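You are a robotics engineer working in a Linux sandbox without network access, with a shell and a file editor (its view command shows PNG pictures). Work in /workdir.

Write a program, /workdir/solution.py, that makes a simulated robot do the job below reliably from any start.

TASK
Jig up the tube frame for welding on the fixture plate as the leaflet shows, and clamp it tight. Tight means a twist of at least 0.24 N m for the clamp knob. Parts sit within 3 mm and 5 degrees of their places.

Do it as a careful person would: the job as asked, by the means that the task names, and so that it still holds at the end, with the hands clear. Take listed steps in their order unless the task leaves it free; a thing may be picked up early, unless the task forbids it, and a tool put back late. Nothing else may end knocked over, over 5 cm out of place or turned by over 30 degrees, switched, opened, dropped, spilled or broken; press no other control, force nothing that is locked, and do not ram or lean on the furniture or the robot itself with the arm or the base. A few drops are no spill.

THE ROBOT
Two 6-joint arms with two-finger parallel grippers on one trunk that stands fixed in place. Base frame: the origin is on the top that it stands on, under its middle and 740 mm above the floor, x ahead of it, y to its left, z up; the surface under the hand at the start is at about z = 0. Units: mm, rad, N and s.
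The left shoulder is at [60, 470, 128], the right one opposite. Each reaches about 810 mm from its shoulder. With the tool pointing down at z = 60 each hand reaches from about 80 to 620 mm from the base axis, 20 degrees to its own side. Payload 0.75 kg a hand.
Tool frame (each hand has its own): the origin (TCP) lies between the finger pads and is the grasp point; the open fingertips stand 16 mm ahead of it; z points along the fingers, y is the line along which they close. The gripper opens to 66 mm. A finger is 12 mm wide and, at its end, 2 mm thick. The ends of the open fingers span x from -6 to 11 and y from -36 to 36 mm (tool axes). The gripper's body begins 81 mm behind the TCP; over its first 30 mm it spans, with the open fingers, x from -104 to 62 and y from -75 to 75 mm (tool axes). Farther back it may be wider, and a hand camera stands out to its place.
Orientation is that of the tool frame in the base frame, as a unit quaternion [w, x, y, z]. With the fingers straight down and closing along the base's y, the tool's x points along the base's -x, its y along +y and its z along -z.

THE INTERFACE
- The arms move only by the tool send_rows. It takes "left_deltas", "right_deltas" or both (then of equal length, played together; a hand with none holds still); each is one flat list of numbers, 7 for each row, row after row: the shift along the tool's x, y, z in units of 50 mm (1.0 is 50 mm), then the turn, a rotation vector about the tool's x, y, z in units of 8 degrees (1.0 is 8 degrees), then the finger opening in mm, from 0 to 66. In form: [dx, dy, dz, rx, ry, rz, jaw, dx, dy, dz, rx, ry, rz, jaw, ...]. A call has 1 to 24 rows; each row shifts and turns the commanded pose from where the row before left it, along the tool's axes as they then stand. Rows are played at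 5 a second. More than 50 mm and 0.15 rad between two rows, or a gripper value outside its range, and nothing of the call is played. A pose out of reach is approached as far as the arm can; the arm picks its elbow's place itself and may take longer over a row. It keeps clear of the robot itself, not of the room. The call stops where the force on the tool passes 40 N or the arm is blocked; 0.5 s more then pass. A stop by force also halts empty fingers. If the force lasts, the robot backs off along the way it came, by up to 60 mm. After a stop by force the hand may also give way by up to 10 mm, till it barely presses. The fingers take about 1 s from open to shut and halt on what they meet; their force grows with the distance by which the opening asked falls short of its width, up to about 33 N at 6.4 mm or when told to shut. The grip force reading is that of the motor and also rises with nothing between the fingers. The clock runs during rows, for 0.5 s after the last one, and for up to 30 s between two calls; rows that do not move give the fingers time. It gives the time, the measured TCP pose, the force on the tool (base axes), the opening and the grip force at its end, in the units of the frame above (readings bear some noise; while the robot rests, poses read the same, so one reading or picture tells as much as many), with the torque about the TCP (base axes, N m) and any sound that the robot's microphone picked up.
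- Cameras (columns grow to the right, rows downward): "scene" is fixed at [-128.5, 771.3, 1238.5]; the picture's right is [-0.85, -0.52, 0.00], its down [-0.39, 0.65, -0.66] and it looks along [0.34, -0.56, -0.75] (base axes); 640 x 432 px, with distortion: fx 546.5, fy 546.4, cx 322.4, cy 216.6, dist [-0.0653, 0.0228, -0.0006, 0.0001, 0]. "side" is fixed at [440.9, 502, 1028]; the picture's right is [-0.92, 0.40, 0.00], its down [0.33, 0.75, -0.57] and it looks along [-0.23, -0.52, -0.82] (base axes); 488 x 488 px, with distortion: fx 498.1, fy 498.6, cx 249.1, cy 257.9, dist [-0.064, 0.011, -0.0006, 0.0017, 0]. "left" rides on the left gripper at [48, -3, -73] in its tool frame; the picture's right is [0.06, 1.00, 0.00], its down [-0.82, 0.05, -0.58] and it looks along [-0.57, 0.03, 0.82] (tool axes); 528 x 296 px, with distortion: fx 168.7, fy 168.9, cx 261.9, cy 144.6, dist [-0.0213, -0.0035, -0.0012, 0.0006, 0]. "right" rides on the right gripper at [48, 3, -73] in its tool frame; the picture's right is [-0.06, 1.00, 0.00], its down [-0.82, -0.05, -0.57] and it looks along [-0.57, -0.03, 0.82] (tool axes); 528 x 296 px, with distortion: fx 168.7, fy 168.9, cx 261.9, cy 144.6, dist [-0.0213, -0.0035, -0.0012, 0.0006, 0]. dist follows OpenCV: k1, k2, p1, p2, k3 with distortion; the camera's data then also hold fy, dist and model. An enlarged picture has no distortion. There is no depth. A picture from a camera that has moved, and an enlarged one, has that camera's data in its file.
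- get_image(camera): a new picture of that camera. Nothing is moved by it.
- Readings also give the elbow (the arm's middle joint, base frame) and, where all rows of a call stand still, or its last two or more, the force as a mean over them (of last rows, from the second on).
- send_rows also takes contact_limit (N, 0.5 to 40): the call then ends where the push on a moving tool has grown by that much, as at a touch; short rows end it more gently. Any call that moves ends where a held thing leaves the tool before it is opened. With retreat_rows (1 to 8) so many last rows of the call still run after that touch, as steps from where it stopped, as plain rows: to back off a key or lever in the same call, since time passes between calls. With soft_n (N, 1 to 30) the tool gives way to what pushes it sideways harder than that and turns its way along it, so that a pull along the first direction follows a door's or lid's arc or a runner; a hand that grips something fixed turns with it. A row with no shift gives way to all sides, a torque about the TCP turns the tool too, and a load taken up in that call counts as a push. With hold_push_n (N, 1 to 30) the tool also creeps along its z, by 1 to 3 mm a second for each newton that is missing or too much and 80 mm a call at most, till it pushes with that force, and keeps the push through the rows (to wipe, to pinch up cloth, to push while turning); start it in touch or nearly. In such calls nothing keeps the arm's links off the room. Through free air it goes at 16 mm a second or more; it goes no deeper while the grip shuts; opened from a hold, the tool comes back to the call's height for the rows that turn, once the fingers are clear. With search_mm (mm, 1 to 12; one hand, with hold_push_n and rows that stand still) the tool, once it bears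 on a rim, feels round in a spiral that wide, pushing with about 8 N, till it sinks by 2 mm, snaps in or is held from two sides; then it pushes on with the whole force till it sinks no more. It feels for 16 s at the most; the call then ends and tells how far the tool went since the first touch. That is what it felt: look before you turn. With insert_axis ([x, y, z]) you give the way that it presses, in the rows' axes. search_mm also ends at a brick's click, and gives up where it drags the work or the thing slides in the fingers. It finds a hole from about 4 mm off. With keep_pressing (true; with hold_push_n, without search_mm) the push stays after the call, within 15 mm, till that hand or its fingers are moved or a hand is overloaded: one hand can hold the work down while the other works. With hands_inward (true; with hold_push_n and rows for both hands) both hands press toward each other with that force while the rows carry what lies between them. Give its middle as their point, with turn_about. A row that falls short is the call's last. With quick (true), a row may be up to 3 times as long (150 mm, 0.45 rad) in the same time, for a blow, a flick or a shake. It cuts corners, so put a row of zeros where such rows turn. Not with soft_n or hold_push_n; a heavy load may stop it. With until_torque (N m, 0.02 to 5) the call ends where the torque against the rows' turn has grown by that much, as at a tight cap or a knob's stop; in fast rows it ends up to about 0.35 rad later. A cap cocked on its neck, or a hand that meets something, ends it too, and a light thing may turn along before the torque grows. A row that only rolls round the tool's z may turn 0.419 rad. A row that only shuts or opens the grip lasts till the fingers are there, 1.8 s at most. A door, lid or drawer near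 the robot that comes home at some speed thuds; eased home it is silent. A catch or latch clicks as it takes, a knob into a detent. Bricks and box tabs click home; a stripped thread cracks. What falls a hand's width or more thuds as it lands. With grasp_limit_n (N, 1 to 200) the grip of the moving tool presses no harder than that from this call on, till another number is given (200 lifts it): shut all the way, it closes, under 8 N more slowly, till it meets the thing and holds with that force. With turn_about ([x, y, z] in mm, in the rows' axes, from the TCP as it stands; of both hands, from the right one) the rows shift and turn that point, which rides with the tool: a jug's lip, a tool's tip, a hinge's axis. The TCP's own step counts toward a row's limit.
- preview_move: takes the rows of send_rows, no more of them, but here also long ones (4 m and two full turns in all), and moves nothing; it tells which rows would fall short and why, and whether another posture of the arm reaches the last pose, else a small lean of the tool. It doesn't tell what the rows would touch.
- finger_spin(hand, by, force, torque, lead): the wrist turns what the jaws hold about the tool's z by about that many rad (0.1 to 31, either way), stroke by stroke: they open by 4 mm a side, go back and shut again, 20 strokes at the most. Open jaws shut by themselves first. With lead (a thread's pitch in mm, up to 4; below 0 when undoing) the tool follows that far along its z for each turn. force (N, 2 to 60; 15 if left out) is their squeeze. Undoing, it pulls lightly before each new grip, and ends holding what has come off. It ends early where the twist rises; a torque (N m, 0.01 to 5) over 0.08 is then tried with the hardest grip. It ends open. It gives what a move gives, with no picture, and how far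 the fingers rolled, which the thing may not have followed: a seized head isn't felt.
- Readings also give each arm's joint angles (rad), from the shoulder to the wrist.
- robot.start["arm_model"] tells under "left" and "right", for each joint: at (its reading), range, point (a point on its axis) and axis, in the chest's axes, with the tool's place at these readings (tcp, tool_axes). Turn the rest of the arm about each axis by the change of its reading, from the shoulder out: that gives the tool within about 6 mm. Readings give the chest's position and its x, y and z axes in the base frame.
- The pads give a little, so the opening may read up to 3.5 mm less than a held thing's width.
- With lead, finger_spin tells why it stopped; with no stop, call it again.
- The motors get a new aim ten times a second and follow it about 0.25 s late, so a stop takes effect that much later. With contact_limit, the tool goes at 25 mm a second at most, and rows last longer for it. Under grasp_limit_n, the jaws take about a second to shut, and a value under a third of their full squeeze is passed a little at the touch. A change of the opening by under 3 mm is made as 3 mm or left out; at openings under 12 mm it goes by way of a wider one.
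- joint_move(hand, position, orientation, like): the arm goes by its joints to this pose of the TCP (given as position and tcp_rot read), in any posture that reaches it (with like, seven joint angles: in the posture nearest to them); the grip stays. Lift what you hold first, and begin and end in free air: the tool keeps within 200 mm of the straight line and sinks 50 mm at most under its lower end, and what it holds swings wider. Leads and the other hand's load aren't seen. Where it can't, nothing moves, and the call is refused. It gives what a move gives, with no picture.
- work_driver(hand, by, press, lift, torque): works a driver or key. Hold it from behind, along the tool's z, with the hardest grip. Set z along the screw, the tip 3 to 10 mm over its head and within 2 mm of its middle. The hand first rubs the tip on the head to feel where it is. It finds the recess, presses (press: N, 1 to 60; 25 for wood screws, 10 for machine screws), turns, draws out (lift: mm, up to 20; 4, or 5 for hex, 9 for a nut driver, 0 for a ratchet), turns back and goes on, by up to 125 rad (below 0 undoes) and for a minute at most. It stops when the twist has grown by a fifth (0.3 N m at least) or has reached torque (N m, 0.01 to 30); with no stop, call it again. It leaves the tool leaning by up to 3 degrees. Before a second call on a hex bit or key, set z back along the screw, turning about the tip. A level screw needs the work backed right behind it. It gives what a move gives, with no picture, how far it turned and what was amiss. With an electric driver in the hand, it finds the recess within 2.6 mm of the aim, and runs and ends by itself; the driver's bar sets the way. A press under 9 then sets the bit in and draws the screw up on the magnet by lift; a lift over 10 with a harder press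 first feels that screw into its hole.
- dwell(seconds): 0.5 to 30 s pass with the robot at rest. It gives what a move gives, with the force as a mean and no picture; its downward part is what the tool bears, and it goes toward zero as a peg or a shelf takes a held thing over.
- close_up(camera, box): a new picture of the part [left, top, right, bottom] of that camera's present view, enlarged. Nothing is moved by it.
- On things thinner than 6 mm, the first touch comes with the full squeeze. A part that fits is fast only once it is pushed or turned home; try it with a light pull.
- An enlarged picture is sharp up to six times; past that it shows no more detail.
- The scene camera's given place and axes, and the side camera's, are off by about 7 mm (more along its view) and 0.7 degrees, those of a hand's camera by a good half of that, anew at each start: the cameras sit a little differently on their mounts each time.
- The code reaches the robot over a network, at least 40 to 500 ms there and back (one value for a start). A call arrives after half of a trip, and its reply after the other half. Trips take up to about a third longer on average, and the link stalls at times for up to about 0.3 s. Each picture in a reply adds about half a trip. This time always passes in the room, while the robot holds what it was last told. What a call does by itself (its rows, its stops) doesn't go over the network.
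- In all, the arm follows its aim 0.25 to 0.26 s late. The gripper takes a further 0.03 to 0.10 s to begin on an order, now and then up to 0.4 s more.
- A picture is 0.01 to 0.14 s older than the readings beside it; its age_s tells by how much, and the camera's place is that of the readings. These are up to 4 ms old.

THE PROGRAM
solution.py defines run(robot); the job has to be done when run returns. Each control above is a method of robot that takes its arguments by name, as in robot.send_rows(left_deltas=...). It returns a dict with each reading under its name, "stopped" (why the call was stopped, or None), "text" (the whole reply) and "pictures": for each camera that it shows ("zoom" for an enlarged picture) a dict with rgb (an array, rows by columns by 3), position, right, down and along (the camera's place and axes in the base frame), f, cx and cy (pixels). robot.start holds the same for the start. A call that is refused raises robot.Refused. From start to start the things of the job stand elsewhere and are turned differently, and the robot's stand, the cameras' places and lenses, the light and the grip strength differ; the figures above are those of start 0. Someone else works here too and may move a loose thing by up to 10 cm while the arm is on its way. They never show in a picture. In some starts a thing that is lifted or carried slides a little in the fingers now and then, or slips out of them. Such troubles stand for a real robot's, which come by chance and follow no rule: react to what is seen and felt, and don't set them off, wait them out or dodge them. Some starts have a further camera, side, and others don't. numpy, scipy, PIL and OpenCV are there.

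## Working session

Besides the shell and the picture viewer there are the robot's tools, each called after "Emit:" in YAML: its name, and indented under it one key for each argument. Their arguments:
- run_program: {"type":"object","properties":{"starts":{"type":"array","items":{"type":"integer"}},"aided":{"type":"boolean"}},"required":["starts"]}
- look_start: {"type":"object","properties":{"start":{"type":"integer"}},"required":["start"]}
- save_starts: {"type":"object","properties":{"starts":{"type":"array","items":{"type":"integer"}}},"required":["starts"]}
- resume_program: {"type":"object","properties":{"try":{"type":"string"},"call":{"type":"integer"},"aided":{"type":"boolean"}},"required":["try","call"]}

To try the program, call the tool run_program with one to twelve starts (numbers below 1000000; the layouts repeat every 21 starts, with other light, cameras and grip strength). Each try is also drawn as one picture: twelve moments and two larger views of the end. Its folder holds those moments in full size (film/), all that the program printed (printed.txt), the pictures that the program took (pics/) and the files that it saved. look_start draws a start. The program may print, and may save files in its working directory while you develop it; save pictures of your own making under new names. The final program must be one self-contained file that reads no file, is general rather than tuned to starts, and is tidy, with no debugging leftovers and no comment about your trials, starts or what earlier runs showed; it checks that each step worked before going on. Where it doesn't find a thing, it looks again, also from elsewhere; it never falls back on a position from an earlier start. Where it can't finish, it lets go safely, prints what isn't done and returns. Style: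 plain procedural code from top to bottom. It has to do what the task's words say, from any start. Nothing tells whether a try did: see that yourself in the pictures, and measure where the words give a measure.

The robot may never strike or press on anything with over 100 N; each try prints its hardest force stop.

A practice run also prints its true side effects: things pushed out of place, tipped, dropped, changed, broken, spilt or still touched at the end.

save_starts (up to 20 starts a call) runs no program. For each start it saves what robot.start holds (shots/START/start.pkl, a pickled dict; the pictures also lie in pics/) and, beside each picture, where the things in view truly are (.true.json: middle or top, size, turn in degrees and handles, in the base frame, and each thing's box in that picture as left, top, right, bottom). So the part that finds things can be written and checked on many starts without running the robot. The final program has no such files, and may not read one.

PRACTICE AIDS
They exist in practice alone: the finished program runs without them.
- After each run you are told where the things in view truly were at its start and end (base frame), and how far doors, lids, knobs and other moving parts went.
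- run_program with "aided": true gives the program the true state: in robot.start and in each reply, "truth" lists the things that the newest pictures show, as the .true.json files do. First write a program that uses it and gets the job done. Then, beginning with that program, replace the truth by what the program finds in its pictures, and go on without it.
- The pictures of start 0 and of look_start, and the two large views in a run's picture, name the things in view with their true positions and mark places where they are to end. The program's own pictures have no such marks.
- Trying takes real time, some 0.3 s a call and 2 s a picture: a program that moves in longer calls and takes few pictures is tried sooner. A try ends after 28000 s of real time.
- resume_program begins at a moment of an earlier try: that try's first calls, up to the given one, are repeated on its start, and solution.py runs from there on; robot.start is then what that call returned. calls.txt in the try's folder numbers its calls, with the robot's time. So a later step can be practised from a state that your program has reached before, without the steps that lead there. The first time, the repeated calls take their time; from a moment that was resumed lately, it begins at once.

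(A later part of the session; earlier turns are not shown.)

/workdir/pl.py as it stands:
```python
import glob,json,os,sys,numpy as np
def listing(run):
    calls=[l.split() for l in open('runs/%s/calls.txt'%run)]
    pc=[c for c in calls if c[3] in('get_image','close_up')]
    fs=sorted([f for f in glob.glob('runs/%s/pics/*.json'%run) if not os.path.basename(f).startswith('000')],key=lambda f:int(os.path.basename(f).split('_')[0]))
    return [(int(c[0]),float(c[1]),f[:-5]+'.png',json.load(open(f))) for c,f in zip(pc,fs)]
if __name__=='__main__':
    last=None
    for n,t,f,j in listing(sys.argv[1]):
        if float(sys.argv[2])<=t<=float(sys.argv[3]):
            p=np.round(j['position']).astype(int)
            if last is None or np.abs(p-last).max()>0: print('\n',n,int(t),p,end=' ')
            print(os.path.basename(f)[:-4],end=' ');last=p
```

View /workdir/runs/065_start64/film.png

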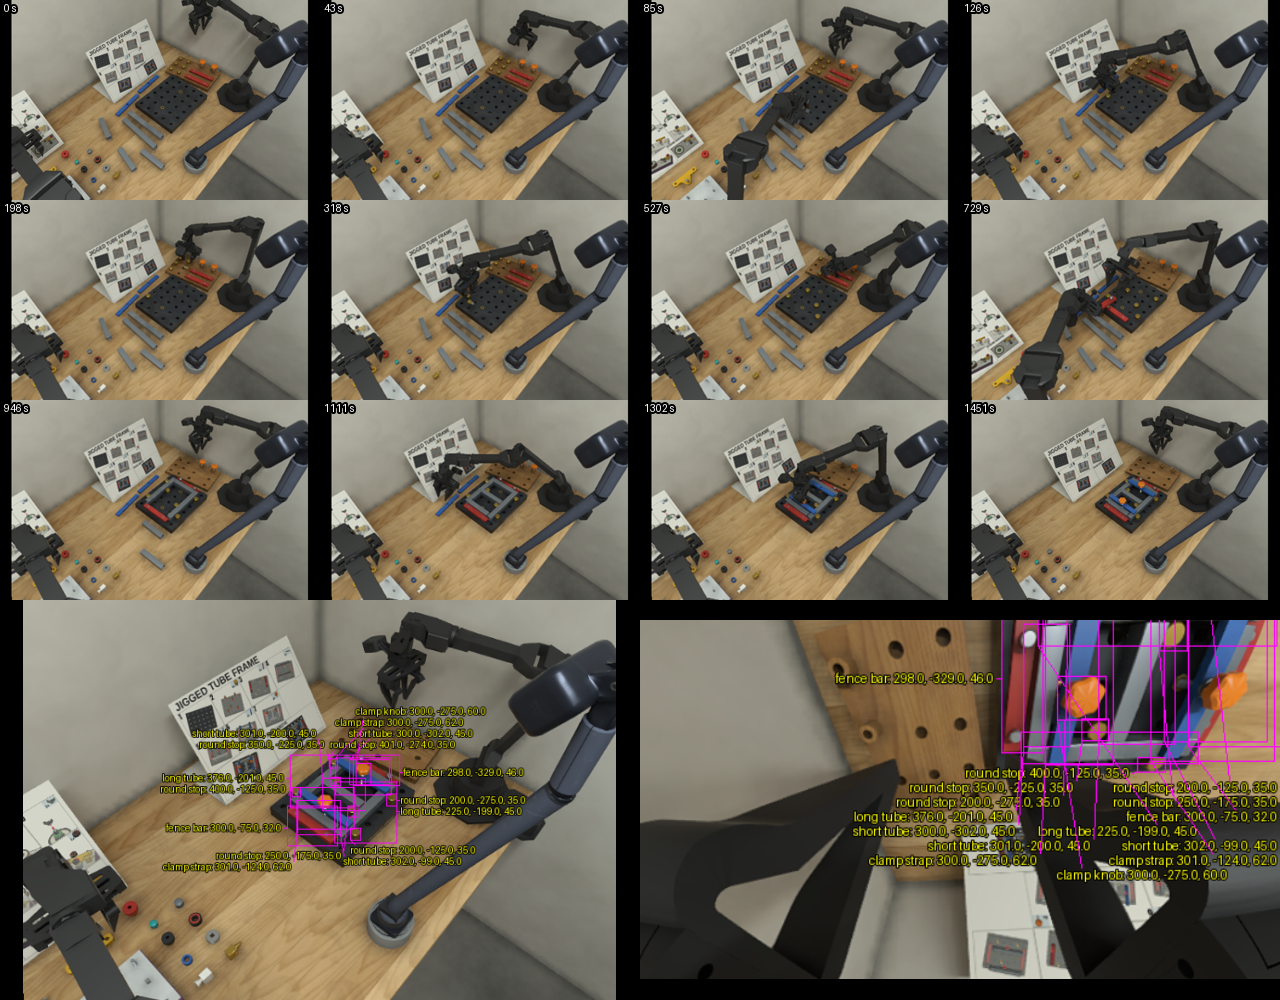

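View /workdir/v/a.png

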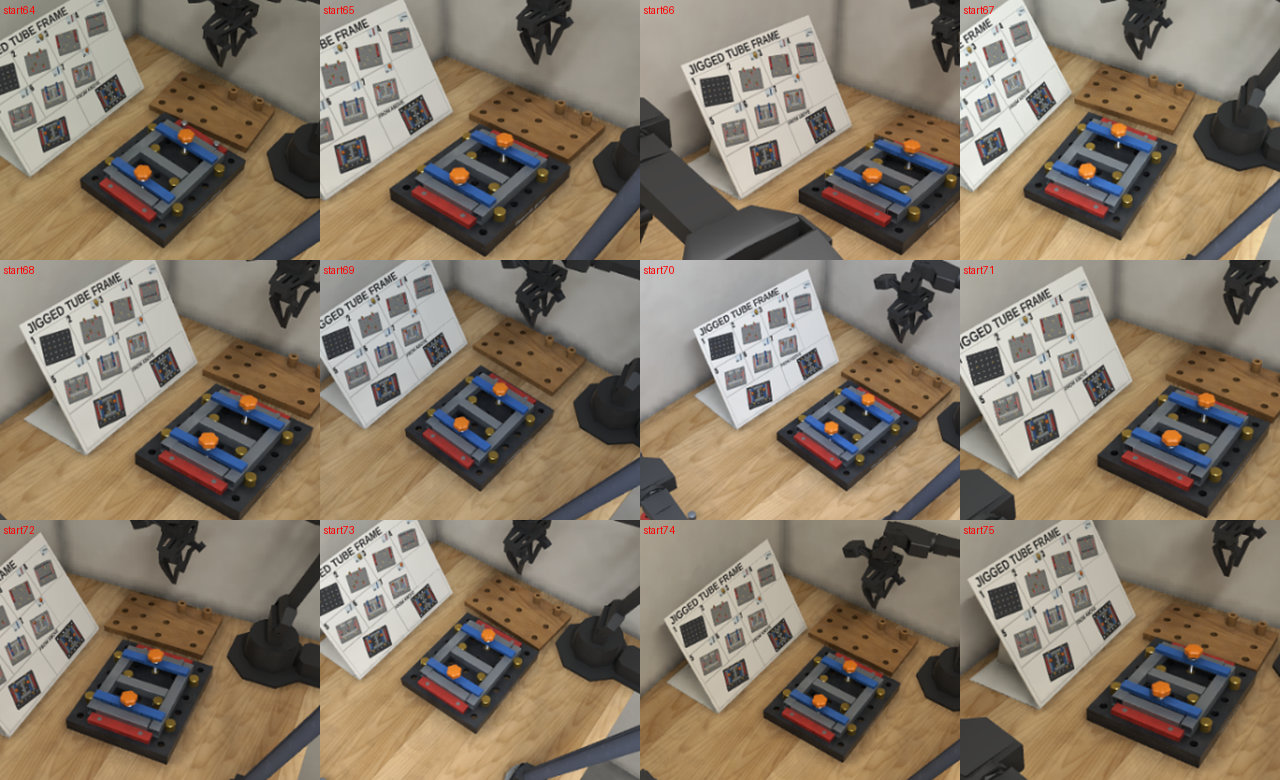

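```bash
cd /workdir && python3 pl.py 065_start64 560 900; echo; cat tile.py; cat an74.py; cat src/c_parts.py
```

```text
 295 564 [ 476 -541  165] 334_right 335_zoom 
 301 570 [ 477 -540  110] 340_zoom 
 305 578 [ 201 -319  148] 344_zoom 345_zoom 
 315 590 [ 207 -310  176] 355_zoom 356_zoom 
 321 597 [ 200 -420  180] 361_right 362_zoom 
 328 605 [ 237 -414  109] 368_zoom 
 332 612 [245 -71 145] 372_zoom 373_zoom 
 342 625 [213 -72 186] 383_zoom 384_zoom 
 346 631 [ 212 -476  180] 387_right 388_zoom 
 353 637 [ 244 -472  110] 394_zoom 
 362 648 [ 299 -407  269] 403_right 
 364 652 [ 301 -454  229] 406_zoom 
 366 654 [ 215 -527  230] 408_zoom 
 368 656 [ 396 -511  227] 410_zoom 
 371 692 [ 257 -497  198] 414_right 415_zoom 
 378 700 [ 258 -497  128] 421_zoom 
 385 714 [279  61 242] 428_zoom 
 389 720 [280  60 240] 432_zoom 
 395 734 [304 -28 251] 439_zoom 
 399 740 [304 -28 249] 443_zoom 
 402 746 [ 318 -324  165] 446_zoom 447_zoom 
 412 759 [ 290 -323  205] 456_zoom 457_zoom 
 416 763 [175   4 176] 460_right 461_zoom 
 422 770 [259   4  95] 467_zoom 
 426 778 [ 375 -167  176] 471_zoom 472_zoom 
 439 796 [377 -72 208] 484_zoom 485_zoom 
 443 802 [165  68 177] 488_right 489_zoom 
 449 809 [245  60  94] 495_zoom 
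 454 820 [ 231 -146  163] 500_zoom 501_zoom 
 467 838 [225 -74 206] 513_zoom 
 468 838 [225 -73 206] 514_zoom 
 472 848 [360 172 164] 518_left 519_zoom 
 479 855 [374 168  97] 526_zoom 
 489 875 [182   1 169] 536_right 537_zoom 
 496 883 [192   2 101] 543_zoom 
 500 891 [ 250 -296  185] 547_zoom 548_zoom 
import sys
from PIL import Image, ImageDraw
def tile(files,out,cols=3,scale=1.0,label=True):
    ims=[Image.open(f).convert('RGB') for f in files]
    if scale!=1: ims=[i.resize((int(i.width*scale),int(i.height*scale)),Image.LANCZOS) for i in ims]
    w=max(i.width for i in ims);h=max(i.height for i in ims)
    rows=(len(ims)+cols-1)//cols
    W=Image.new('RGB',(w*min(cols,len(ims)),h*rows))
    d=ImageDraw.Draw(W)
    for k,i in enumerate(ims):
        W.paste(i,((k%cols)*w,(k//cols)*h))
        if label: d.text(((k%cols)*w+3,(k//cols)*h+3),files[k].split('/')[-1],fill=(255,255,0))
    W.save(out)
if __name__=='__main__':
    tile(sys.argv[4:],sys.argv[1],int(sys.argv[2]),float(sys.argv[3]))
from off import *
import core,json,os
from PIL import Image
from pl import listing
core.DEBUG=lambda *a:None
def raw(f,j):
    j=dict(j);j['rgb']=np.array(Image.open(f).convert('RGB'));return view_of(j)
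class Replay:
    def __init__(s,run):
        s.start=pickle.load(open('shots/%s/start.pkl'%run.split('start')[1],'rb'));s.L=listing(run)
        s.by={int(os.path.basename(f).split('_')[0]):(n,t,f,j) for n,t,f,j in s.L}
        s.arms={n:make_arm(s,n) for n in('right','left')}
        cache='v/%s_cal.pkl'%run
        if os.path.exists(cache):
            s.plate,c=pickle.load(open(cache,'rb'))
            for n in c: s.arms[n].calibration,s.arms[n].greys=c[n]
            return
        ks=sorted(s.by);name='right';seen=0;s.plate=None
        for k in ks:
            f=s.by[k][2];arm=s.arms[name]
            if 'left' in f and name=='right': name='left';arm=s.arms[name];seen=0
            if 'zoom' not in f and seen>1:
                if name=='right' and seen<99:
                    x,y,z,yaw=arm.calibration[STAND];s.plate.pose=inverse(nudge([x,y,0,0,0,yaw]))@s.plate.pose;arm.calibration[STAND]=0,0,z,0;seen=99
                if name=='left': break
                continue
            v=s.view(k,name)
            if 'zoom' in f: seen+=sight_plate(arm,s.plate,v,s.plate.pose,doubt=12)
            else:
                P=spot_plate(v)
                if P is None: continue
                s.plate=s.plate or thing('plate',shift(*P[:2,3],PLATE_TOP)@turn(z=heading(P)));seen+=sight_plate(arm,s.plate,v,P,doubt=3)
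        pickle.dump((s.plate,{n:(a.calibration,a.greys) for n,a in s.arms.items()}),open(cache,'wb'))
    def view(s,k,name=None,gap=66):
        n,t,f,j=s.by[k];v=raw(f,j)
        name=name or ('left' if 'left' in f else 'right');arm=s.arms[name]
        mount=arm.mount
        if 'zoom' in f:   # a zoom keeps the camera's axes
            pass
        tool=v.pose@inverse(mount);side=1 if name=='right' else -1
        wrist=carry(tool,[0,0,-200]);b=np.arctan2(*(wrist-arm.points[1])[1::-1]);q=np.array([side*b,0,1.7,0,1.4,side*(b-np.radians(facing(tool)))])
        for _ in range(40):
            T,J=chain(arm,q);st=np.linalg.lstsq(J,miss(tool,T),rcond=None)[0];q=q+st/max(1,np.abs(st).max()/.3)
        v.angles,v.gap=q,gap;v.read=inverse(chain(arm,q)[0])@v.pose;v.name=str(k)
        return locate_view(arm,v)
    def job(s,count):
        job=SimpleNamespace(left=s.arms['left'],right=s.arms['right'],plate=s.plate,fixed=[s.plate],loose=[],placed=[thing(t.kind,s.plate.pose@t.place) for t in STEPS[:count]],astray=None,failed=[])
        job.right.wall=shift(400,-595);return job
if __name__=='__main__':
    R=Replay('058_start60');print(R.plate.pose[:3,3],[(n,np.median(a.greys,0),a.calibration[STAND]) for n,a in R.arms.items()])
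    job=R.job(10)
    for k,p in((62,(300,70)),(64,(300,180)),(432,(300,125)),(434,(220,120)),(439,(300,180)),(441,(300,230))):
        v=R.view(k);print(k,[(t.pose[:2,3].round(),round(t.score,2)) for t in spot(v,'short tube',np.array(p),330,job.placed+[job.plate]) if t.score>.4])


# ---------------------------------------------------------------- the things of the job

PLATE_TOP, RACK_TOP = 32.0, 20.0
HOLES = np.array([(x, y, 0.0) for x in range(-100, 101, 50) for y in range(-125, 126, 50)])
BUSHES = (HOLES[:, 0] == 0) & (np.abs(HOLES[:, 1]) == 75)

FINGER = [solid_of([(x, y, z) for back, front, thick, z in levels for x in (back, front) for y in (0, thick)])
          for levels in ([(-2, 11, 2, 16), (-22, 25, 22, -45)], [(-25, 29, 23, -42), (-25, 29, 26, -85)])]


def lobes(radius, z):
    """An outline of the knob's six-lobed head."""
    angle = (np.arange(48) + 0.5) * np.pi / 24
    points = [np.c_[np.cos(at), np.sin(at), 0 * at] * (radius * (1 + np.cos(6 * at) / 15))[:, None]
              for at in (angle, angle + 0.01)]
    ahead = points[1] - points[0]
    return np.c_[points[0] + [0, 0, z], ahead / np.linalg.norm(ahead, axis=1)[:, None]]


def shape_of(bodies, edges=(), cylinders=()):
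    """A thing made of convex bodies, of which the first has the thing's own colour."""
    return SimpleNamespace(solids=[solid_of(body) for body in bodies], skins=[skin_of(body) for body in bodies[:2]],
                           edges=np.concatenate([np.zeros((0, 6)), *edges]), cylinders=cylinders)


def tube(half_length):
    """Only the edges of a tube's top are used, since its sides mirror the bench."""
    return shape_of([block(half_length, 12, -25, 0)], [rectangle(half_length, 12, 0)])


def bar(half_x, half_y, height, marks, pins=()):
    corners = [segment((x, y, -height), (x, y, 0), 1.5) for x in (-half_x, half_x) for y in (-half_y, half_y)]
    edges = [rectangle(half_x, half_y, z) for z in (0, -height)] + corners + marks + [circle(7.9, -27, x, count=20) for x in pins]
    return shape_of([block(half_x, half_y, -height, 0)] + [drum(7.8, -27, -height, x) for x in pins], edges,
                    [(7.9, -26, -14, x) for x in pins])


# The origin of each thing is the middle of its top, and its x runs along its length.
SHAPES = {
    "plate": shape_of([block(125, 150, -PLATE_TOP, -1.2)],
                      [circle(9.5 if bush else 8.17, 0, x, y, 20) for (x, y, _), bush in zip(HOLES, BUSHES)]),
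    "socket": shape_of([block(80, 20, -50, 0)]),
    "sleeve": shape_of([drum(10, -60, -30)]),
    "stop": shape_of([drum(11.9, -20, -1.5), drum(7.8, -33, -20)],
                     [circle(10.5, 0), circle(12, -1.5), circle(12, -20), circle(7.9, -33, count=20)],
                     [(12, -19, -2), (7.9, -33, -21)]),
    "fence": bar(75, 12, 13, [circle(5, 0, x, count=24) for x in (-50, 50)], (-50, 50)),
    "long tube": tube(112),
    "short tube": tube(62),
    "strap": bar(85, 11, 10, [circle(5.85, z) for z in (0, -10)]),
    "knob": shape_of([np.r_[drum(13.9, -13, 0), drum(16.7, -13, -3)], np.r_[drum(4.6, -64.5, -27), drum(3.2, -67.7, -64)],
                      np.r_[drum(8, -24, -13), drum(10, -27, -24)]]
                     + [carry(turn(z=yaw), np.r_[drum(7, -13, -3, -12.1), drum(7, -13, -3, 12.1)]) for yaw in (0, 60, 120)],
                     [lobes(15.05, 0), lobes(18, -3), lobes(18, -13), circle(10.3, -27), circle(4.7, -64.6), circle(3.3, -67.8)],
                     [(4.85, -63, -30)]),
}


def thing(kind, place, score=1.0):
    return SimpleNamespace(kind=kind, pose=place, score=score, solids=SHAPES[kind].solids)
```

```bash
cd /workdir && P=runs/065_start64/pics; python3 tile.py v/b.png 3 0.75 $P/403_right.png $P/406_zoom.png $P/408_zoom.png $P/410_zoom.png $P/415_zoom.png $P/421_zoom.png $P/428_zoom.png $P/432_zoom.png $P/439_zoom.png $P/443_zoom.png $P/447_zoom.png $P/457_zoom.png; cat src/f_lost.py
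```

```text
# ---------------------------------------------------------------- looking for a part that may lie in any pose

# The tilt of a round part that lies on its side, and the height of its coloured body's middle then.
LYING = {"stop": (90, 12), "knob": (76, 17.5)}


def evidence(job, view, kind, point, reach, known):
    """How much each ray that passes near a point speaks for a part that is not among the known, laid onto the bench:
    one layer for its coloured body and, of a knob, one for its steel shaft."""
    eye = view.pose[:3, 3]
    half = min(1.5 * (reach + SIZES[kind][0] + 40), 400)
    grain = max(1, half / 150)
    corner = (eye + (point - eye) * eye[2] / (eye[2] - point[2]))[:2] - half
    (top, bare), (_, new), (_, off_plate) = [from_above(view, corner, (2 * half, 2 * half), 0, grain, screens) for screens in (
        known, [other for other in known if other.kind == kind], [job.plate])]
    like = likeness(top, view.white, kind)
    if kind in TUBES:
        bright, plate = np.log(top[..., 1] + 0.002), bare & ~off_plate
        ground = np.where(plate, bright, np.median(bright[plate]) if plate.any() else 0)
        ground = cv2.resize(ndimage.median_filter(ground[::5, ::5], int(18 / grain)), bright.shape)
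        like *= np.where(off_plate, bright > np.median(bright) - 1.3, np.clip(3 * (bright - ground) - 1, 0, 1))
        new = bare = bare & ~ndimage.maximum_filter(cv2.blur(like * bare, (int(70 / grain),) * 2) > 0.7, int(90 / grain))
    layers = [like * new - (1 - like) * (bare + 0.1) * (0.25 if kind == "stop" else 1)]
    if kind == "knob":
        steel = likeness(top, view.white, "short tube")
        layers.append(0.6 * bare * (steel - cv2.blur(steel, (int(40 / grain),) * 2)))
    return SimpleNamespace(eye=eye, corner=corner, grain=grain,
                           layers=[cv2.GaussianBlur(layer.astype(np.float32), (0, 0), 1) for layer in layers])


def agreement(maps, kind, guesses):
    """How much of the evidence a part would cover, for guesses at its middle, its turn and its tilt."""
    turns, total = Rotation.from_euler("ZY", guesses[:, 3:], degrees=True).as_matrix().swapaxes(1, 2), 0
    for seen in maps:
        for skin, layer in zip(SHAPES[kind].skins, seen.layers):
            rays = (skin[:, :3] - middle_of(kind)[:3, 3]) @ turns + guesses[:, None, :3] - seen.eye
            stretch = -seen.eye[2] / rays[..., 2]
            areas = np.maximum(0, -(skin[:, 3:] @ turns * rays).sum(2)) / np.linalg.norm(rays, axis=2) * stretch ** 2
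            cells = (seen.eye[:2] + rays[..., :2] * stretch[..., None] - seen.corner) / seen.grain
            total += (areas * sample(layer, cells[..., ::-1])).sum(1) / (np.linalg.norm(skin[:, 3:], axis=1).sum() / 4)
    return total / len(maps)


def middle_of(kind):
    """The middle of a part's coloured body, in the part's frame."""
    return shift(z=-(13 if kind == "knob" else SHOULDERS[kind]) / 2)


def posed(kind, middle, yaw, pitch, roll=0):
    return shift(*middle) @ turn(z=yaw) @ turn(y=pitch) @ turn(x=roll) @ inverse(middle_of(kind))


def rough_pose(job, views, kind, point, reach, known):
    """The middle, turn and tilt of a part that the colours show within reach of a point, or None.
    Random guesses are improved step by step."""
    random, maps = np.random.default_rng(0), [evidence(job, view, kind, point, reach, known) for view in views]
    middles = []
    for seen in maps:
        cells = random.permutation(np.argwhere(seen.layers[0] > 0.5).repeat(10, axis=0))[:9000]
        feet = np.c_[cells * seen.grain + seen.corner, np.zeros(len(cells))]
        middles += [middle for middle in feet + (seen.eye - feet) * random.uniform(5, 75, (len(feet), 1)) / seen.eye[2]
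                    if np.hypot(*(middle - point)[:2]) < reach and on_bench(job, kind, middle)]
    if not middles:
        return None
    middles = random.permutation(middles)[:3000]
    guesses = np.c_[middles, random.uniform(-90, 90, (len(middles), 2)) * [1, 2 * (kind in ROUND)]]
    scores = agreement(maps, kind, guesses)
    guesses, scores = guesses[np.argsort(-scores)[:40]], -np.sort(-scores)[:40]
    for size in np.geomspace(8, 0.5, 120):
        steps = random.normal(0, size, guesses.shape) * (random.random(guesses.shape) < 0.5)
        tried = guesses + steps * np.r_[1, 1, 1, np.full(2, 57 / SIZES[kind][0])]
        tried[:, 2] = np.clip(tried[:, 2], 4, 85)
        gained = agreement(maps, kind, tried)
        guesses[gained > scores], scores = tried[gained > scores], np.maximum(scores, gained)
    return guesses[scores.argmax()] if scores.max() > 0.2 else None


def merit(fit):
    """The edge points that a fit has found, less a part of those that it has missed."""
    return fit.count * (1 - 0.4 * (1 - fit.share) / (fit.share + 1e-6))


def exact_pose(job, views, kind, guess):
    """The fit of a part's edges near a rough guess; of a round part, every direction is tried."""
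    middle, (yaw, pitch) = guess[:3], guess[3:]
    others = standing_over(job, thing(kind, posed(kind, middle, 0, 0)))
    if kind in ROUND:
        around = level_moves(7, 7, range(0, 60, 10) if kind == "knob" else [0])
        starts = [search_shift(views, kind, posed(kind, middle + [0, 0, up], 0, 0), around, others) for up in range(-6, 15, 2)]
        starts += [posed(kind, middle + [0, 0, up], 0, pitch) for pitch in (0, 180) for up in (0, -6, 6, 12)]
        starts += [posed(kind, middle + [0, 0, up], yaw, pitch + more) for up in (0, -4, -8, -12) for more in (-12, -6, 0, 6, 12)]
        starts += [posed(kind, middle, yaw, pitch) for pitch in (25, 52, LYING[kind][0], 120) for yaw in range(0, 360, 20)]
    else:
        starts = [posed(kind, middle + [0, 0, up], yaw, wrap(tilt, 180), roll) for tilt in (0, pitch) for up in (-4, 0, 4, 8)
                  for roll in range(0, {"fence": 360, "strap": 180}.get(kind, 1), 18)]
    spread = np.array([4, 4, 4, 0.01 if kind in TUBES else 10, 10, 0.01 if kind == "stop" else 5])
    moves = [turn(z=spin) for spin in range(0, 60, 10)] if kind in ROUND else level_moves(8, 2)
    about, coarse, fine = middle_of(kind), (5, 4, 3, 2, 1.2), (3, 2, 1.5, 1, 0.7, 0.6)
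    fits = [fit_pose(views, kind, start if kind == "stop" else search_shift(views, kind, start, moves, others), spread, others,
                     coarse, about=about) for start in starts]
    best = max((fit_pose(views, kind, fit.pose, spread, others, fine, about=about)
                for fit in sorted(fits, key=merit)[-10:]), key=merit)
    for jolt in np.random.default_rng(0).normal(0, 0.4, (40, 6)) * spread:
        start = best.pose @ about @ shift(*jolt[:3]) @ turn(*jolt[3:]) @ inverse(about)
        best = max(best, fit_pose(views, kind, start, spread, others, fine, about=about), key=merit)
    return best


def look_round(job, kind, guess):
    """Views from three sides of the place where a part is guessed to be."""
    point = guess[:3]
    arm, views = job.right if point[1] < 50 else job.left, []
    take_turn(job, arm)
    arm.trim = np.eye(4)
    yaws = [0] * (kind in ROUND) + [wrap(guess[3] + 60, 180) + 30 - back for back in (0, 180)] + [0, 90, -90]
    for yaw, (pitch, aside) in itertools.product(yaws, ((22, 0), (-15, 70), (-15, -70), (5, 90), (5, -90), (0, 0))):
        goal = vantage(job, arm, carry(shift(*point) @ turn(z=yaw), [0, aside, 0]), yaw, pitch, max(225 - point[2], 170))
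        if goal is not None and len(views) < 3 and abs(yaw) < 150 and all(
                np.linalg.norm(miss(goal @ arm.mount, view.pose)[:3]) > 75 for view in views):
            travel(job, arm, goal, OPEN)
            views.append(look_at(arm, point + (SIZES[kind][0] + 50) * circle(1, 0, count=8)[:, :3]))
    return views


def pin_down(job, kind, guess, known):
    """The part that closer looks find near a guess, or None."""
    for _ in range(2):
        views, point = look_round(job, kind, guess), guess[:3]
        guess = rough_pose(job, views, kind, point, 50 + SIZES[kind][0] / 2, known) if len(views) > 1 else None
        if guess is None:
            return None
        if np.linalg.norm(guess[:2] - point[:2]) < 25:
            break
    fit = exact_pose(job, views, kind, guess)
    place = fit.pose @ middle_of(kind)
    DEBUG("pin", kind, fit, views, place[:3, 3], place[2, :3] * 57, heading(place))
    if kind == "strap" and place[2, 2] < 0:
        place = place @ turn(x=180)
    if upright(place) and abs(place[2, 0]) * SIZES[kind][0] < 3:
        place = shift(*place[:3, 3]) @ turn(z=heading(place))
    sure = fit.share > (0.5 if kind in TUBES else 0.45) and fit.count > 90
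    possible = room_among(job.placed + [job.plate], [place[:3, 3]]) > 1
    return thing(kind, place @ inverse(middle_of(kind))) if sure and possible else None


def hunt(job, kind, near):
    """Seek a part that may lie anywhere and anyhow, first round the point where it was last.
    A find that could not be taken is passed over once, in case it was a false one."""
    job.loose, job.astray = without(job.loose, job.astray), None
    name, across = ("right", 90) if near[1] < 50 else ("left", -90)
    mistaken, job.doubtful = job.doubtful + [thing("stop", job.plate.pose @ shift(*bush)) for bush in HOLES[BUSHES]], []
    for name, point, yaw in [(name, near[:2], 0), (name, near[:2], across)] + strips_from(near):
        view = survey(job, getattr(job, name), point, yaw)
        for _ in range(3 if view else 0):
            guess = rough_pose(job, [view], kind, np.r_[point, 30], 300, job.loose + job.placed + mistaken)
            if guess is None:
                break
            part = pin_down(job, kind, guess, job.loose + job.placed)
            if part:
                job.astray = part
                note(job, view, np.array(point), 200, TUBES + ("strap",))
                job.loose.append(part)
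                return part
            mistaken.append(thing(kind, posed(kind, guess[:3], *guess[3:])))
    raise Trouble("no %s was found" % kind)
```

View /workdir/v/b.png

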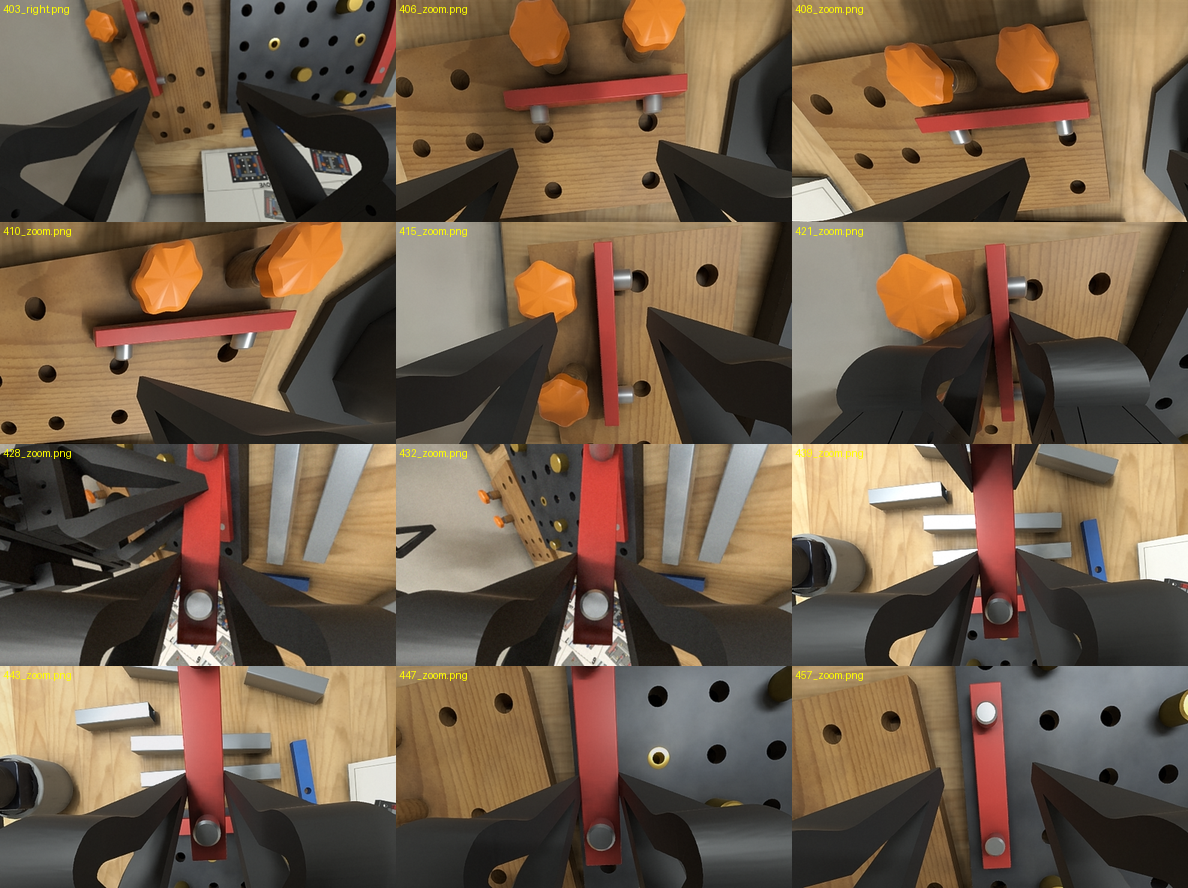

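Emit:
save_starts:
  starts: [64]

```text
shots/64: start.pkl, pics/000_scene.true.json, pics/000_right.true.json, pics/000_left.true.json, pics/000_side.true.json
```

```bash
cd /workdir && cat src/b_vision.py; sed -n 1,75p src/e_spot.py; cat off.py
```

```text
# ---------------------------------------------------------------- pictures

def camera_pose(picture):
    axes = np.array([picture["right"], picture["down"], picture["along"]]).T
    return pose(squared_up(axes), picture["position"])


def view_of(picture):
    """A picture in linear light, in which blur does not shift an edge, with its camera's data."""
    return SimpleNamespace(
        image=(picture["rgb"].astype(np.float32) / 255) ** 2.2, pose=camera_pose(picture),
        focal=np.array([picture["f"], picture.get("fy", picture["f"])]),
        middle=np.array([picture["cx"], picture["cy"]]) - 0.5,
        lens=np.array(picture.get("dist", np.zeros(5)), float), fingers=[])


def look(arm, box=None):
    """A view from the hand's camera, or an enlarged part of it, with the camera's true pose."""
    if box is None:
        view = view_of(arm.robot.get_image(camera=arm.name)["pictures"][arm.name])
    else:
        view = view_of(arm.robot.close_up(camera=arm.name, box=[int(edge) for edge in box])["pictures"]["zoom"])
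    view.angles, view.gap = arm.angles, arm.gap
    view.read = inverse(chain(arm, arm.angles)[0]) @ view.pose
    return locate_view(arm, view)


def look_at(arm, points, margin=6):
    """An enlarged view that holds these points of the base frame, as far as the camera sees them."""
    lens = SimpleNamespace(**vars(arm.lens))
    lens.pose = where(arm) @ arm.mount @ nudge(arm.calibration[MOUNT])
    size = np.array(lens.image.shape[1::-1])
    pixels = np.clip(project(lens, points), 0, size)
    half = size * np.clip(((np.ptp(pixels, axis=0) + 2 * margin) / size).max(), 1 / 6, 0.95) / 2
    middle = np.clip((pixels.min(0) + pixels.max(0)) / 2, half, size - half)
    return look(arm, np.r_[middle - half, middle + half].round())


def locate_view(arm, view):
    view.white = np.median(arm.greys, axis=0) if len(arm.greys) else np.zeros(3)
    view.mount = arm.mount @ nudge(arm.calibration[MOUNT])
    view.pose = arm.trim @ true_tool(arm, view.angles) @ view.read @ nudge(arm.calibration[MOUNT])
    view.fingers = [(inverse(view.mount) @ turn(z=side) @ shift(y=view.gap / 2), solid)
                    for side in (0, 180) for solid in FINGER]
    return view


def to_pixels(view, local):
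    depth = np.maximum(local[..., 2], 1.0)
    x, y = local[..., 0] / depth, local[..., 1] / depth
    k1, k2, p1, p2, k3 = view.lens
    square = np.minimum(x * x + y * y, 4.5)
    gain = 1 + square * (k1 + square * (k2 + square * k3))
    bent = np.stack([x * gain + 2 * p1 * x * y + p2 * (square + 2 * x * x),
                     y * gain + p1 * (square + 2 * y * y) + 2 * p2 * x * y], -1)
    return bent * view.focal + view.middle


def project(view, points):
    return to_pixels(view, carry(inverse(view.pose), points))


def in_frame(view, pixels, margin):
    height, width = view.image.shape[:2]
    return ((pixels >= margin) & (pixels <= np.array([width, height]) - 1 - margin)).all(-1)


def sample(image, pixels):
    pixels = pixels.astype(np.float32)
    return cv2.remap(image, pixels[..., 0], pixels[..., 1], cv2.INTER_LINEAR, borderMode=cv2.BORDER_REPLICATE)


# ---------------------------------------------------------------- shapes

def solid_of(corners):
    """A convex solid, as the planes that bound it."""
    return np.unique(ConvexHull(corners).equations.round(6), axis=0)


def skin_of(corners):
    """Points spread over the outside of a convex solid, each with the normal there times its share of the area."""
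    hull = ConvexHull(corners)
    triangles = corners[hull.simplices]
    areas = np.linalg.norm(np.cross(*(triangles[:, 1:] - triangles[:, :1]).swapaxes(0, 1)), axis=1) / 2
    count = 300
    chosen = np.searchsorted(np.cumsum(areas), (np.arange(count) + 0.5) * hull.area / count)
    mix = np.random.default_rng(0).dirichlet((1, 1, 1), count)
    return np.c_[(mix[..., None] * triangles[chosen]).sum(1), hull.equations[chosen, :3] * hull.area / count]


def block(half_x, half_y, low, high):
    return np.array(list(itertools.product((-half_x, half_x), (-half_y, half_y), (low, high))), float)


def circle(radius, z, x=0.0, y=0.0, count=32):
    """Points along an edge: each row holds a point and the edge's direction there."""
    angle = (np.arange(count) + 0.5) * 2 * np.pi / count
    cos, sin = np.cos(angle), np.sin(angle)
    return np.c_[x + radius * cos, y + radius * sin, np.full(count, z), -sin, cos, np.zeros(count)]


def drum(radius, low, high, x=0.0):
    return np.r_[circle(radius, low, x, count=16), circle(radius, high, x, count=16)][:, :3]


def segment(start, end, spacing=2.5):
    start, end = np.array(start, float), np.array(end, float)
    length = np.linalg.norm(end - start)
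    share = np.linspace(1.5, length - 1.5, max(2, int(length / spacing)))[:, None] / length
    return np.c_[start + share * (end - start), np.tile((end - start) / length, (len(share), 1))]


def rectangle(half_x, half_y, z):
    return np.concatenate([segment((-half_x, side * half_y, z), (half_x, side * half_y, z), 3.0) for side in (-1, 1)]
                          + [segment((side * half_x, -half_y, z), (side * half_x, half_y, z), 1.5) for side in (-1, 1)])


def flanks(eye, radius, low, high, x=0.0):
    """The two lines along which an upright cylinder is outlined, seen from the eye."""
    distance = np.hypot(eye[0] - x, eye[1])
    if distance < 1.2 * radius:
        return np.zeros((0, 6))
    angles = np.arctan2(eye[1], eye[0] - x) + np.arccos(radius / distance) * np.array([-1, 1])
    feet = np.c_[x + radius * np.cos(angles), radius * np.sin(angles)]
    return np.concatenate([segment((*foot, low), (*foot, high), 1.5) for foot in feet])


def blocked(eye, points, solid, margin):
    """Which of the points the solid, grown by the margin, hides from the eye."""
    room = margin - solid[:, 3] - solid[:, :3] @ eye
    rate = (points - eye) @ solid[:, :3].T
    reach = room / np.where(np.abs(rate) < 1e-9, 1e-9, rate)
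    enter = np.where(rate < -1e-9, reach, 0).max(1)
    return enter < np.where(rate >= -1e-9, reach, 1).min(1).clip(max=1)


def visible(view, points, others, margin=1.0):
    """Which points (base frame) are in the picture, with neither a finger nor one of the others in front."""
    local = carry(inverse(view.pose), points)
    seen = in_frame(view, to_pixels(view, local), 3) & (local[:, 2] > 20)
    screens = [(view.pose @ place, solid, 1.5) for place, solid in view.fingers]
    screens += [(other.pose, solid, margin) for other in others for solid in other.solids]
    for place, solid, grown in screens:
        back = inverse(place)
        seen[seen] = ~blocked(carry(back, view.pose[:3, 3]), carry(back, points[seen]), solid, grown)
    return seen


def edges_in_view(view, kind, place, others):
    """The edge points of a thing, in its own frame, that this view can see."""
    shape = SHAPES[kind]
    eye = carry(inverse(place), view.pose[:3, 3])
    edges = np.concatenate([shape.edges] + [flanks(eye, *cylinder) for cylinder in shape.cylinders])
    for solid in shape.solids:
        edges = edges[~blocked(eye, edges[:, :3], solid, -0.15)]
    return edges[visible(view, carry(place, edges[:, :3]), others)]


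# ---------------------------------------------------------------- fitting shapes to pictures

def contrast_across(view, local, ahead, reach):
    """Pixels of edge points, their normals, steps along these and the picture's slope and level there."""
    pixels = to_pixels(view, local)
    along = to_pixels(view, ahead) - pixels
    normals = along[:, ::-1] * [1, -1] / (np.linalg.norm(along, axis=1)[:, None] + 1e-9)
    steps = np.arange(-reach - 2.5, reach + 2.6, 0.5)
    profile = sample(view.image, pixels[:, None] + steps[None, :, None] * normals[:, None])
    slope = np.linalg.norm(ndimage.gaussian_filter1d(profile, 1.7, axis=1, order=1), axis=2) * 2
    level = np.linalg.norm(ndimage.gaussian_filter1d(profile, 3.0, axis=1), axis=2) + 0.015
    return pixels, normals, steps, slope, level


def nearest_edges(view, local, ahead, reach):
    """For each point the best edge across it within reach (pixels): place, normal and clearness."""
    pixels, normals, steps, slope, level = contrast_across(view, local, ahead, reach)
    inner = slope[:, 1:-1]
    peak = (inner >= slope[:, :-2]) & (inner > slope[:, 2:]) & (np.abs(steps[1:-1]) <= reach)
    clear = np.where(peak, np.clip((inner / level[:, 1:-1] - 0.025) / 0.12, 0, 1), 0)
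    best = (clear * np.exp(-(steps[1:-1] / reach) ** 2)).argmax(1)
    rows = np.arange(len(best))
    before, at, after = slope[rows, best], slope[rows, best + 1], slope[rows, best + 2]
    offset = steps[best + 1] + 0.25 * np.clip((before - after) / np.minimum(before - 2 * at + after, -1e-9), -1, 1)
    return pixels + normals * offset[:, None], normals, clear[rows, best]


def fit_pose(views, kind, start, spread, others=(), reaches=(2.5, 1.5, 1.0, 0.6, 0.4), expected=None, about=np.eye(4)):
    """Fit a thing's edges to the views. The spread (mm and degrees, about a frame that is given in the thing's own)
    says how far it may lie from the expected pose; the reaches (mm) say how far its edges are sought, round by round."""
    expected = start if expected is None else expected
    seen_from = np.array([six_of(inverse(about) @ nudge(step) @ about) for step in np.eye(6) * 1e-4]).T / 1e-4
    stiffness = seen_from.T / np.r_[spread[:3], np.radians(spread[3:])] ** 2 @ seen_from
    place, result = start, SimpleNamespace(pose=start, share=0.0, count=0, information=np.zeros((6, 6)), marks=[])
    for reach in reaches:
        marks = []
        for view in views:
            edges = edges_in_view(view, kind, place, others)
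            if len(edges):
                local = inverse(view.pose) @ place
                points = carry(local, edges[:, :3])
                scale = view.focal[0] / np.median(points[:, 2])
                span = max(1.5, round(2 * reach * scale) / 2)
                marks.append((view, edges[:, :3], span,
                              *nearest_edges(view, points, carry(local, edges[:, :3] + 0.1 * edges[:, 3:]), span)))
        if not marks:
            return result
        spans = np.concatenate([np.full(len(mark[1]), mark[2]) for mark in marks])
        clear = np.concatenate([mark[5] for mark in marks])
        for _ in range(3):
            errors = edge_errors(marks, place)
            slopes = np.array([(errors - edge_errors(marks, place @ nudge(step))) / step.sum()
                               for step in np.diag([0.01] * 3 + [1e-4] * 3)]).T
            weights = clear / (1 + (3 * errors / spans) ** 2) ** 2 / (0.6 * spans) ** 2
            information = (slopes.T * weights) @ slopes
            pull = (slopes.T * weights) @ errors - stiffness @ six_of(inverse(expected) @ place)
            place = place @ nudge(np.linalg.solve(information + stiffness, pull))
        good = (clear > 0.15) & (np.abs(errors) < 0.6 * spans)
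        result = SimpleNamespace(pose=place, share=good.mean(), count=good.sum(), information=information, marks=marks)
    return result


def edge_errors(marks, place):
    return np.concatenate([((found - project(view, carry(place, points))) * normals).sum(1)
                           for view, points, _, found, normals, _ in marks])


def from_above(view, corner, size, z, grain, others=()):
    """The view laid onto a level plane (rows along x, columns along y), and where it shows that plane."""
    grid = np.stack(np.meshgrid(*[corner[k] + grain * np.arange(int(size[k] / grain)) for k in (0, 1)], [z],
                                indexing="ij"), -1)[:, :, 0]
    coarse = grid[::2, ::2]
    seen = visible(view, coarse.reshape(-1, 3), others, 2).reshape(coarse.shape[:2])
    seen = seen.repeat(2, 0).repeat(2, 1)[:grid.shape[0], :grid.shape[1]]
    return sample(view.image, project(view, grid)), seen


# ---------------------------------------------------------------- spotting the parts

# Half length, half width and the height of the top where each kind of part is laid out.
SIZES = {"stop": (12, 12, 40), "fence": (75, 12, 33), "long tube": (112, 12.5, 25), "short tube": (62, 12.5, 25),
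         "strap": (85, 11, 10), "knob": (18, 18, 75)}
TUBES = ("long tube", "short tube")
ROUND = ("stop", "knob")


def likeness(colours, white, kind):
    """How well each pixel has the colour of this kind of thing, from 0 to 1.
    Where bright steel has burnt out a channel, that channel is taken to be as strong as the strongest."""
    levels = np.log(colours + 0.002) - white
    if kind in TUBES:
        levels = np.where(colours > 0.9, levels.max(-1, keepdims=True), levels)
    red, green, blue = np.moveaxis(levels, -1, 0)
    warm, yellow = red - green, green - blue
    if kind == "stop":
        margin = np.minimum(yellow - warm - 0.72, 0.9 - warm)
    elif kind == "knob":
        in_glare = np.minimum(warm - 0.9, yellow - warm + 0.3)
        margin = np.maximum(np.minimum(warm - 0.95 + 0.5 * (colours[..., 0] > 0.93), yellow - 1.2), in_glare)
    elif kind == "fence":
        margin = warm - yellow - 0.5
    elif kind == "strap":
        margin = -np.maximum(warm, yellow) - 0.4
    else:
        margin = np.minimum(0.22 + 0.35 * (colours.max(-1) > 0.85) - np.abs(warm), 0.33 - np.abs(yellow))
    return np.clip(0.5 + margin / 0.2, 0, 1)


def template(kind):
    """Points on a part's top, and four groups of points just outside it."""
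    length, width, _ = SIZES[kind]
    if kind in ROUND:
        core = np.r_[circle(0.3 * width, 0, count=4), circle(0.72 * width, 0, count=8)]
        return core[:, :3], circle(width + 7, 0, count=24)[:, :3].reshape(4, 6, 3)
    core = np.array([(x, y, 0) for x in np.linspace(5 - length, length - 5, 10) for y in (-5, 5)])
    sides = [[(x, side * (width + 7), 0) for x in np.linspace(8 - length, length - 8, 6)] for side in (-1, 1)]
    ends = [[(side * (length + 8), y, 0) for y in np.linspace(-5, 5, 6)] for side in (-1, 1)]
    return core, np.array(sides + ends)


def spot(view, kind, middle, reach, others, z=None):
    """Scored poses at which a part of this kind may lie, within reach of a point."""
    length, _, laid_out = SIZES[kind]
    z = laid_out if z is None else z
    corner = np.asarray(middle[:2]) - reach - length - 12
    top, seen = from_above(view, corner, np.full(2, 2 * (reach + length + 12)), z, 2, others)
    like, bright = likeness(top, view.white, kind), np.log(top[..., 1] + 0.002)
    if kind in TUBES and seen.any():
        like *= bright > np.median(bright[seen]) - 1.3
    elif kind in ROUND:
        like = ndimage.grey_closing(like, 7)
    layers = cv2.GaussianBlur(np.dstack([like * seen, bright * seen, seen]).astype(np.float32), (0, 0), 1.2)
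    stride = 1 if kind in ROUND else 2
    stands_out = np.maximum(like - cv2.blur(like, (30, 30)), bright - cv2.blur(bright, (30, 30)))
    cells = stride * np.argwhere(((layers[..., 0] > 0.6) & (stands_out > 0.15))[::stride, ::stride])
    cells = cells[np.linalg.norm(corner + 2 * cells - middle[:2], axis=1) < reach][:30000]
    if not len(cells):
        return []
    core, outside = template(kind)
    yaws = [0] if kind in ROUND else np.arange(-90, 90, 3)
    scores = []
    for yaw in yaws:
        inner, outer = [sample(layers, cells[:, None, ::-1] + carry(turn(z=yaw), points.reshape(-1, 3))[:, 1::-1] / 2)
                        for points in (core, outside)]
        inner, outer = inner.mean(1), outer.reshape(-1, 4, 6, 3)
        colour, shown = inner[:, 0] / (inner[:, 2] + 1e-3), outer[..., 2].mean(2)
        contrast = colour[:, None] - outer[..., 0].mean(2) / (shown + 1e-3)
        if kind in TUBES and z > PLATE_TOP + 10:
            around = np.where(outer[..., 2] > 0.5, outer[..., 1] / (outer[..., 2] + 1e-3), -9).max(2)
            contrast = np.maximum(contrast, 1.5 * ((inner[:, 1] / (inner[:, 2] + 1e-3))[:, None] - around))
import pickle,sys,time
from core import *
from show import sheet
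np.set_printoptions(suppress=True,linewidth=200,precision=2)
def V(d,old=False):
    v=SimpleNamespace(**d);v.image=(v.image.astype(np.float32)/255)**2.2
    if old: v.middle=v.middle-.5
    return v
def rgb(v): return np.uint8(np.round(np.clip(v.image,0,1)**(1/2.2)*255))
def d6(T): return six_of(T)*[1,1,1,57.3,57.3,57.3]
def draw(v,items,s=2,fingers=False):
    im=cv2.resize(rgb(v),None,fx=s,fy=s,interpolation=cv2.INTER_CUBIC)
    if fingers:
        H,W=v.image.shape[:2];g=np.stack(np.meshgrid(np.arange(0,W,3),np.arange(0,H,3)),-1).reshape(-1,2)
        K=np.array([[v.focal[0],0,v.middle[0]],[0,v.focal[1],v.middle[1]],[0,0,1]])
        n=cv2.undistortPoints(g[:,None].astype(float),K,v.lens)[:,0]
        ok=visible(v,carry(v.pose,np.c_[n,np.ones(len(n))]*300),[])
        for u in g[~ok]: im[u[1]*s,u[0]*s]=(255,0,255)
    for pts,col in items:
        for u in (project(v,pts)+.5)*s-.5 if len(pts) else []:
            if np.isfinite(u).all() and abs(u).max()<1e4: cv2.circle(im,(int(u[0]*16),int(u[1]*16)),14,col,-1,cv2.LINE_AA,4)
    return im
def model(v,kind,T,others=(),col=(0,255,0)):
    return carry(T,edges_in_view(v,kind,T,others)[:,:3]),col
def calib007(run,verbose=False):
    D=pickle.load(open(f'runs/{run}/log.pkl','rb'));arm=make_arm(SimpleNamespace(start=D['extra']),'right')
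    L=[V(d,True) for d in D['log'] if d['name']!='scene']
    v=locate_view(arm,L[0]);P=spot_plate(v);plate=thing('plate',shift(*P[:2,3],PLATE_TOP)@turn(z=heading(P)))
    sight_plate(arm,plate,v,P,doubt=3)
    for v in L[1:20]:
        t=time.time();locate_view(arm,v);ok=sight_plate(arm,plate,v,plate.pose,doubt=12)
        if verbose: print(v.name,ok,d6(inverse(plate.pose)@v.pose@arm.sightings[-1][2]),round(time.time()-t,2))
    x,y,z,yaw=arm.calibration[STAND];plate.pose=inverse(nudge([x,y,0,0,0,yaw]))@plate.pose;arm.calibration[STAND]=[0,0,z,0]
    for v in L: locate_view(arm,v)
    return D,arm,plate,L
KIND={'round stop':'stop','fence bar':'fence','clamp strap':'strap','clamp knob':'knob','long tube':'long tube','short tube':'short tube'}
def truth_things(T):
    T=T['things'] if isinstance(T,dict) else T
    return [thing(KIND[t['name']],shift(*t['centre'][:2],t['foot_top_z'][1])@turn(z=t['yaw']+(90 if t['name']=='fence bar' else 0))) for t in T if t['name'] in KIND]
def load(run): return pickle.load(open(f'v/{run}.pkl','rb'))
def load010(s):
    D=pickle.load(open(f'runs/010_start{s}/log.pkl','rb'));arms={n:make_arm(SimpleNamespace(start=D['extra']),n) for n in ('right','left')}
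    for n in arms: arms[n].calibration=D['more'][n].copy()
    x,y,z,yaw=arms['right'].calibration[STAND];G=inverse(nudge([x,y,0,0,0,yaw]));plate=thing('plate',G@D['more']['plate'])
    for a in arms.values(): a.trim=G
    L=[V(d) for d in D['log']]
    for v in L: locate_view(arms[v.arm],v)
    for n,a in arms.items():
        c=[]
        for v in L:
            if v.arm==n and v.name[:3]=='cal':
                p=carry(plate.pose,[(x,y,0) for x in range(-75,76,50) for y in range(-100,101,50)]);p=p[visible(v,p,[])]
                if len(p): c+=list(np.log(sample(cv2.blur(v.image,(7,7)),project(v,p)[None])[0]))
        c=np.array(c);a.white=np.median(c-c[:,1:2],axis=0)
    for v in L: v.white=arms[v.arm].white
    return D,arms,plate,L,truth_things(D['extra']['truth'])
def loadrun(run,state=None):
    import glob
    D=pickle.load(open(f'runs/{run}/log.pkl','rb'));L=[V(d) for d in D['log']]
    f=sorted(glob.glob(f'runs/{run}/state_*.pkl'))
    if state is not None: f=[f'runs/{run}/state_%02d.pkl'%state]
    return D,L,(pickle.load(open(f[-1],'rb'))[0] if f else None)
def fits(L,idx,cols=3,scale=.5,s=2):
    sheet([draw(L[i],[model(L[i],a,T) for a,T in getattr(L[i],'fits',[])],s=s) for i in idx],[f'{i} {L[i].name} c{L[i].call}' for i in idx],cols=cols,scale=scale)
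def track(L,name,near,tol=15):
    last=None
    for i,v in enumerate(L):
        for t in getattr(v,'truth',None) or []:
            if t['name']==name and np.hypot(t['centre'][0]-near[0],t['centre'][1]-near[1])<tol:
                c=(t['centre'],t['yaw'],t['tilt'])
                if c!=last: print('#%d c%d'%(i,v.call),v.name,*c)
                last=c
def to_mine(job): return job.plate.pose@inverse(shift(300,-200,32))
def fix(things):
    for t in things: t.solids=SHAPES[t.kind].solids
    return things
_loadrun=loadrun
def loadrun(run,state=None):
    D,L,job=_loadrun(run,state)
    if job: fix(job.loose+job.placed+[job.plate])
    return D,L,job
def tilt(P): return np.degrees(np.arccos(np.clip(P[2,2],-1,1)))
def centre(kind,P): return carry(P,[0,0,-HEIGHTS[kind]/2])
```

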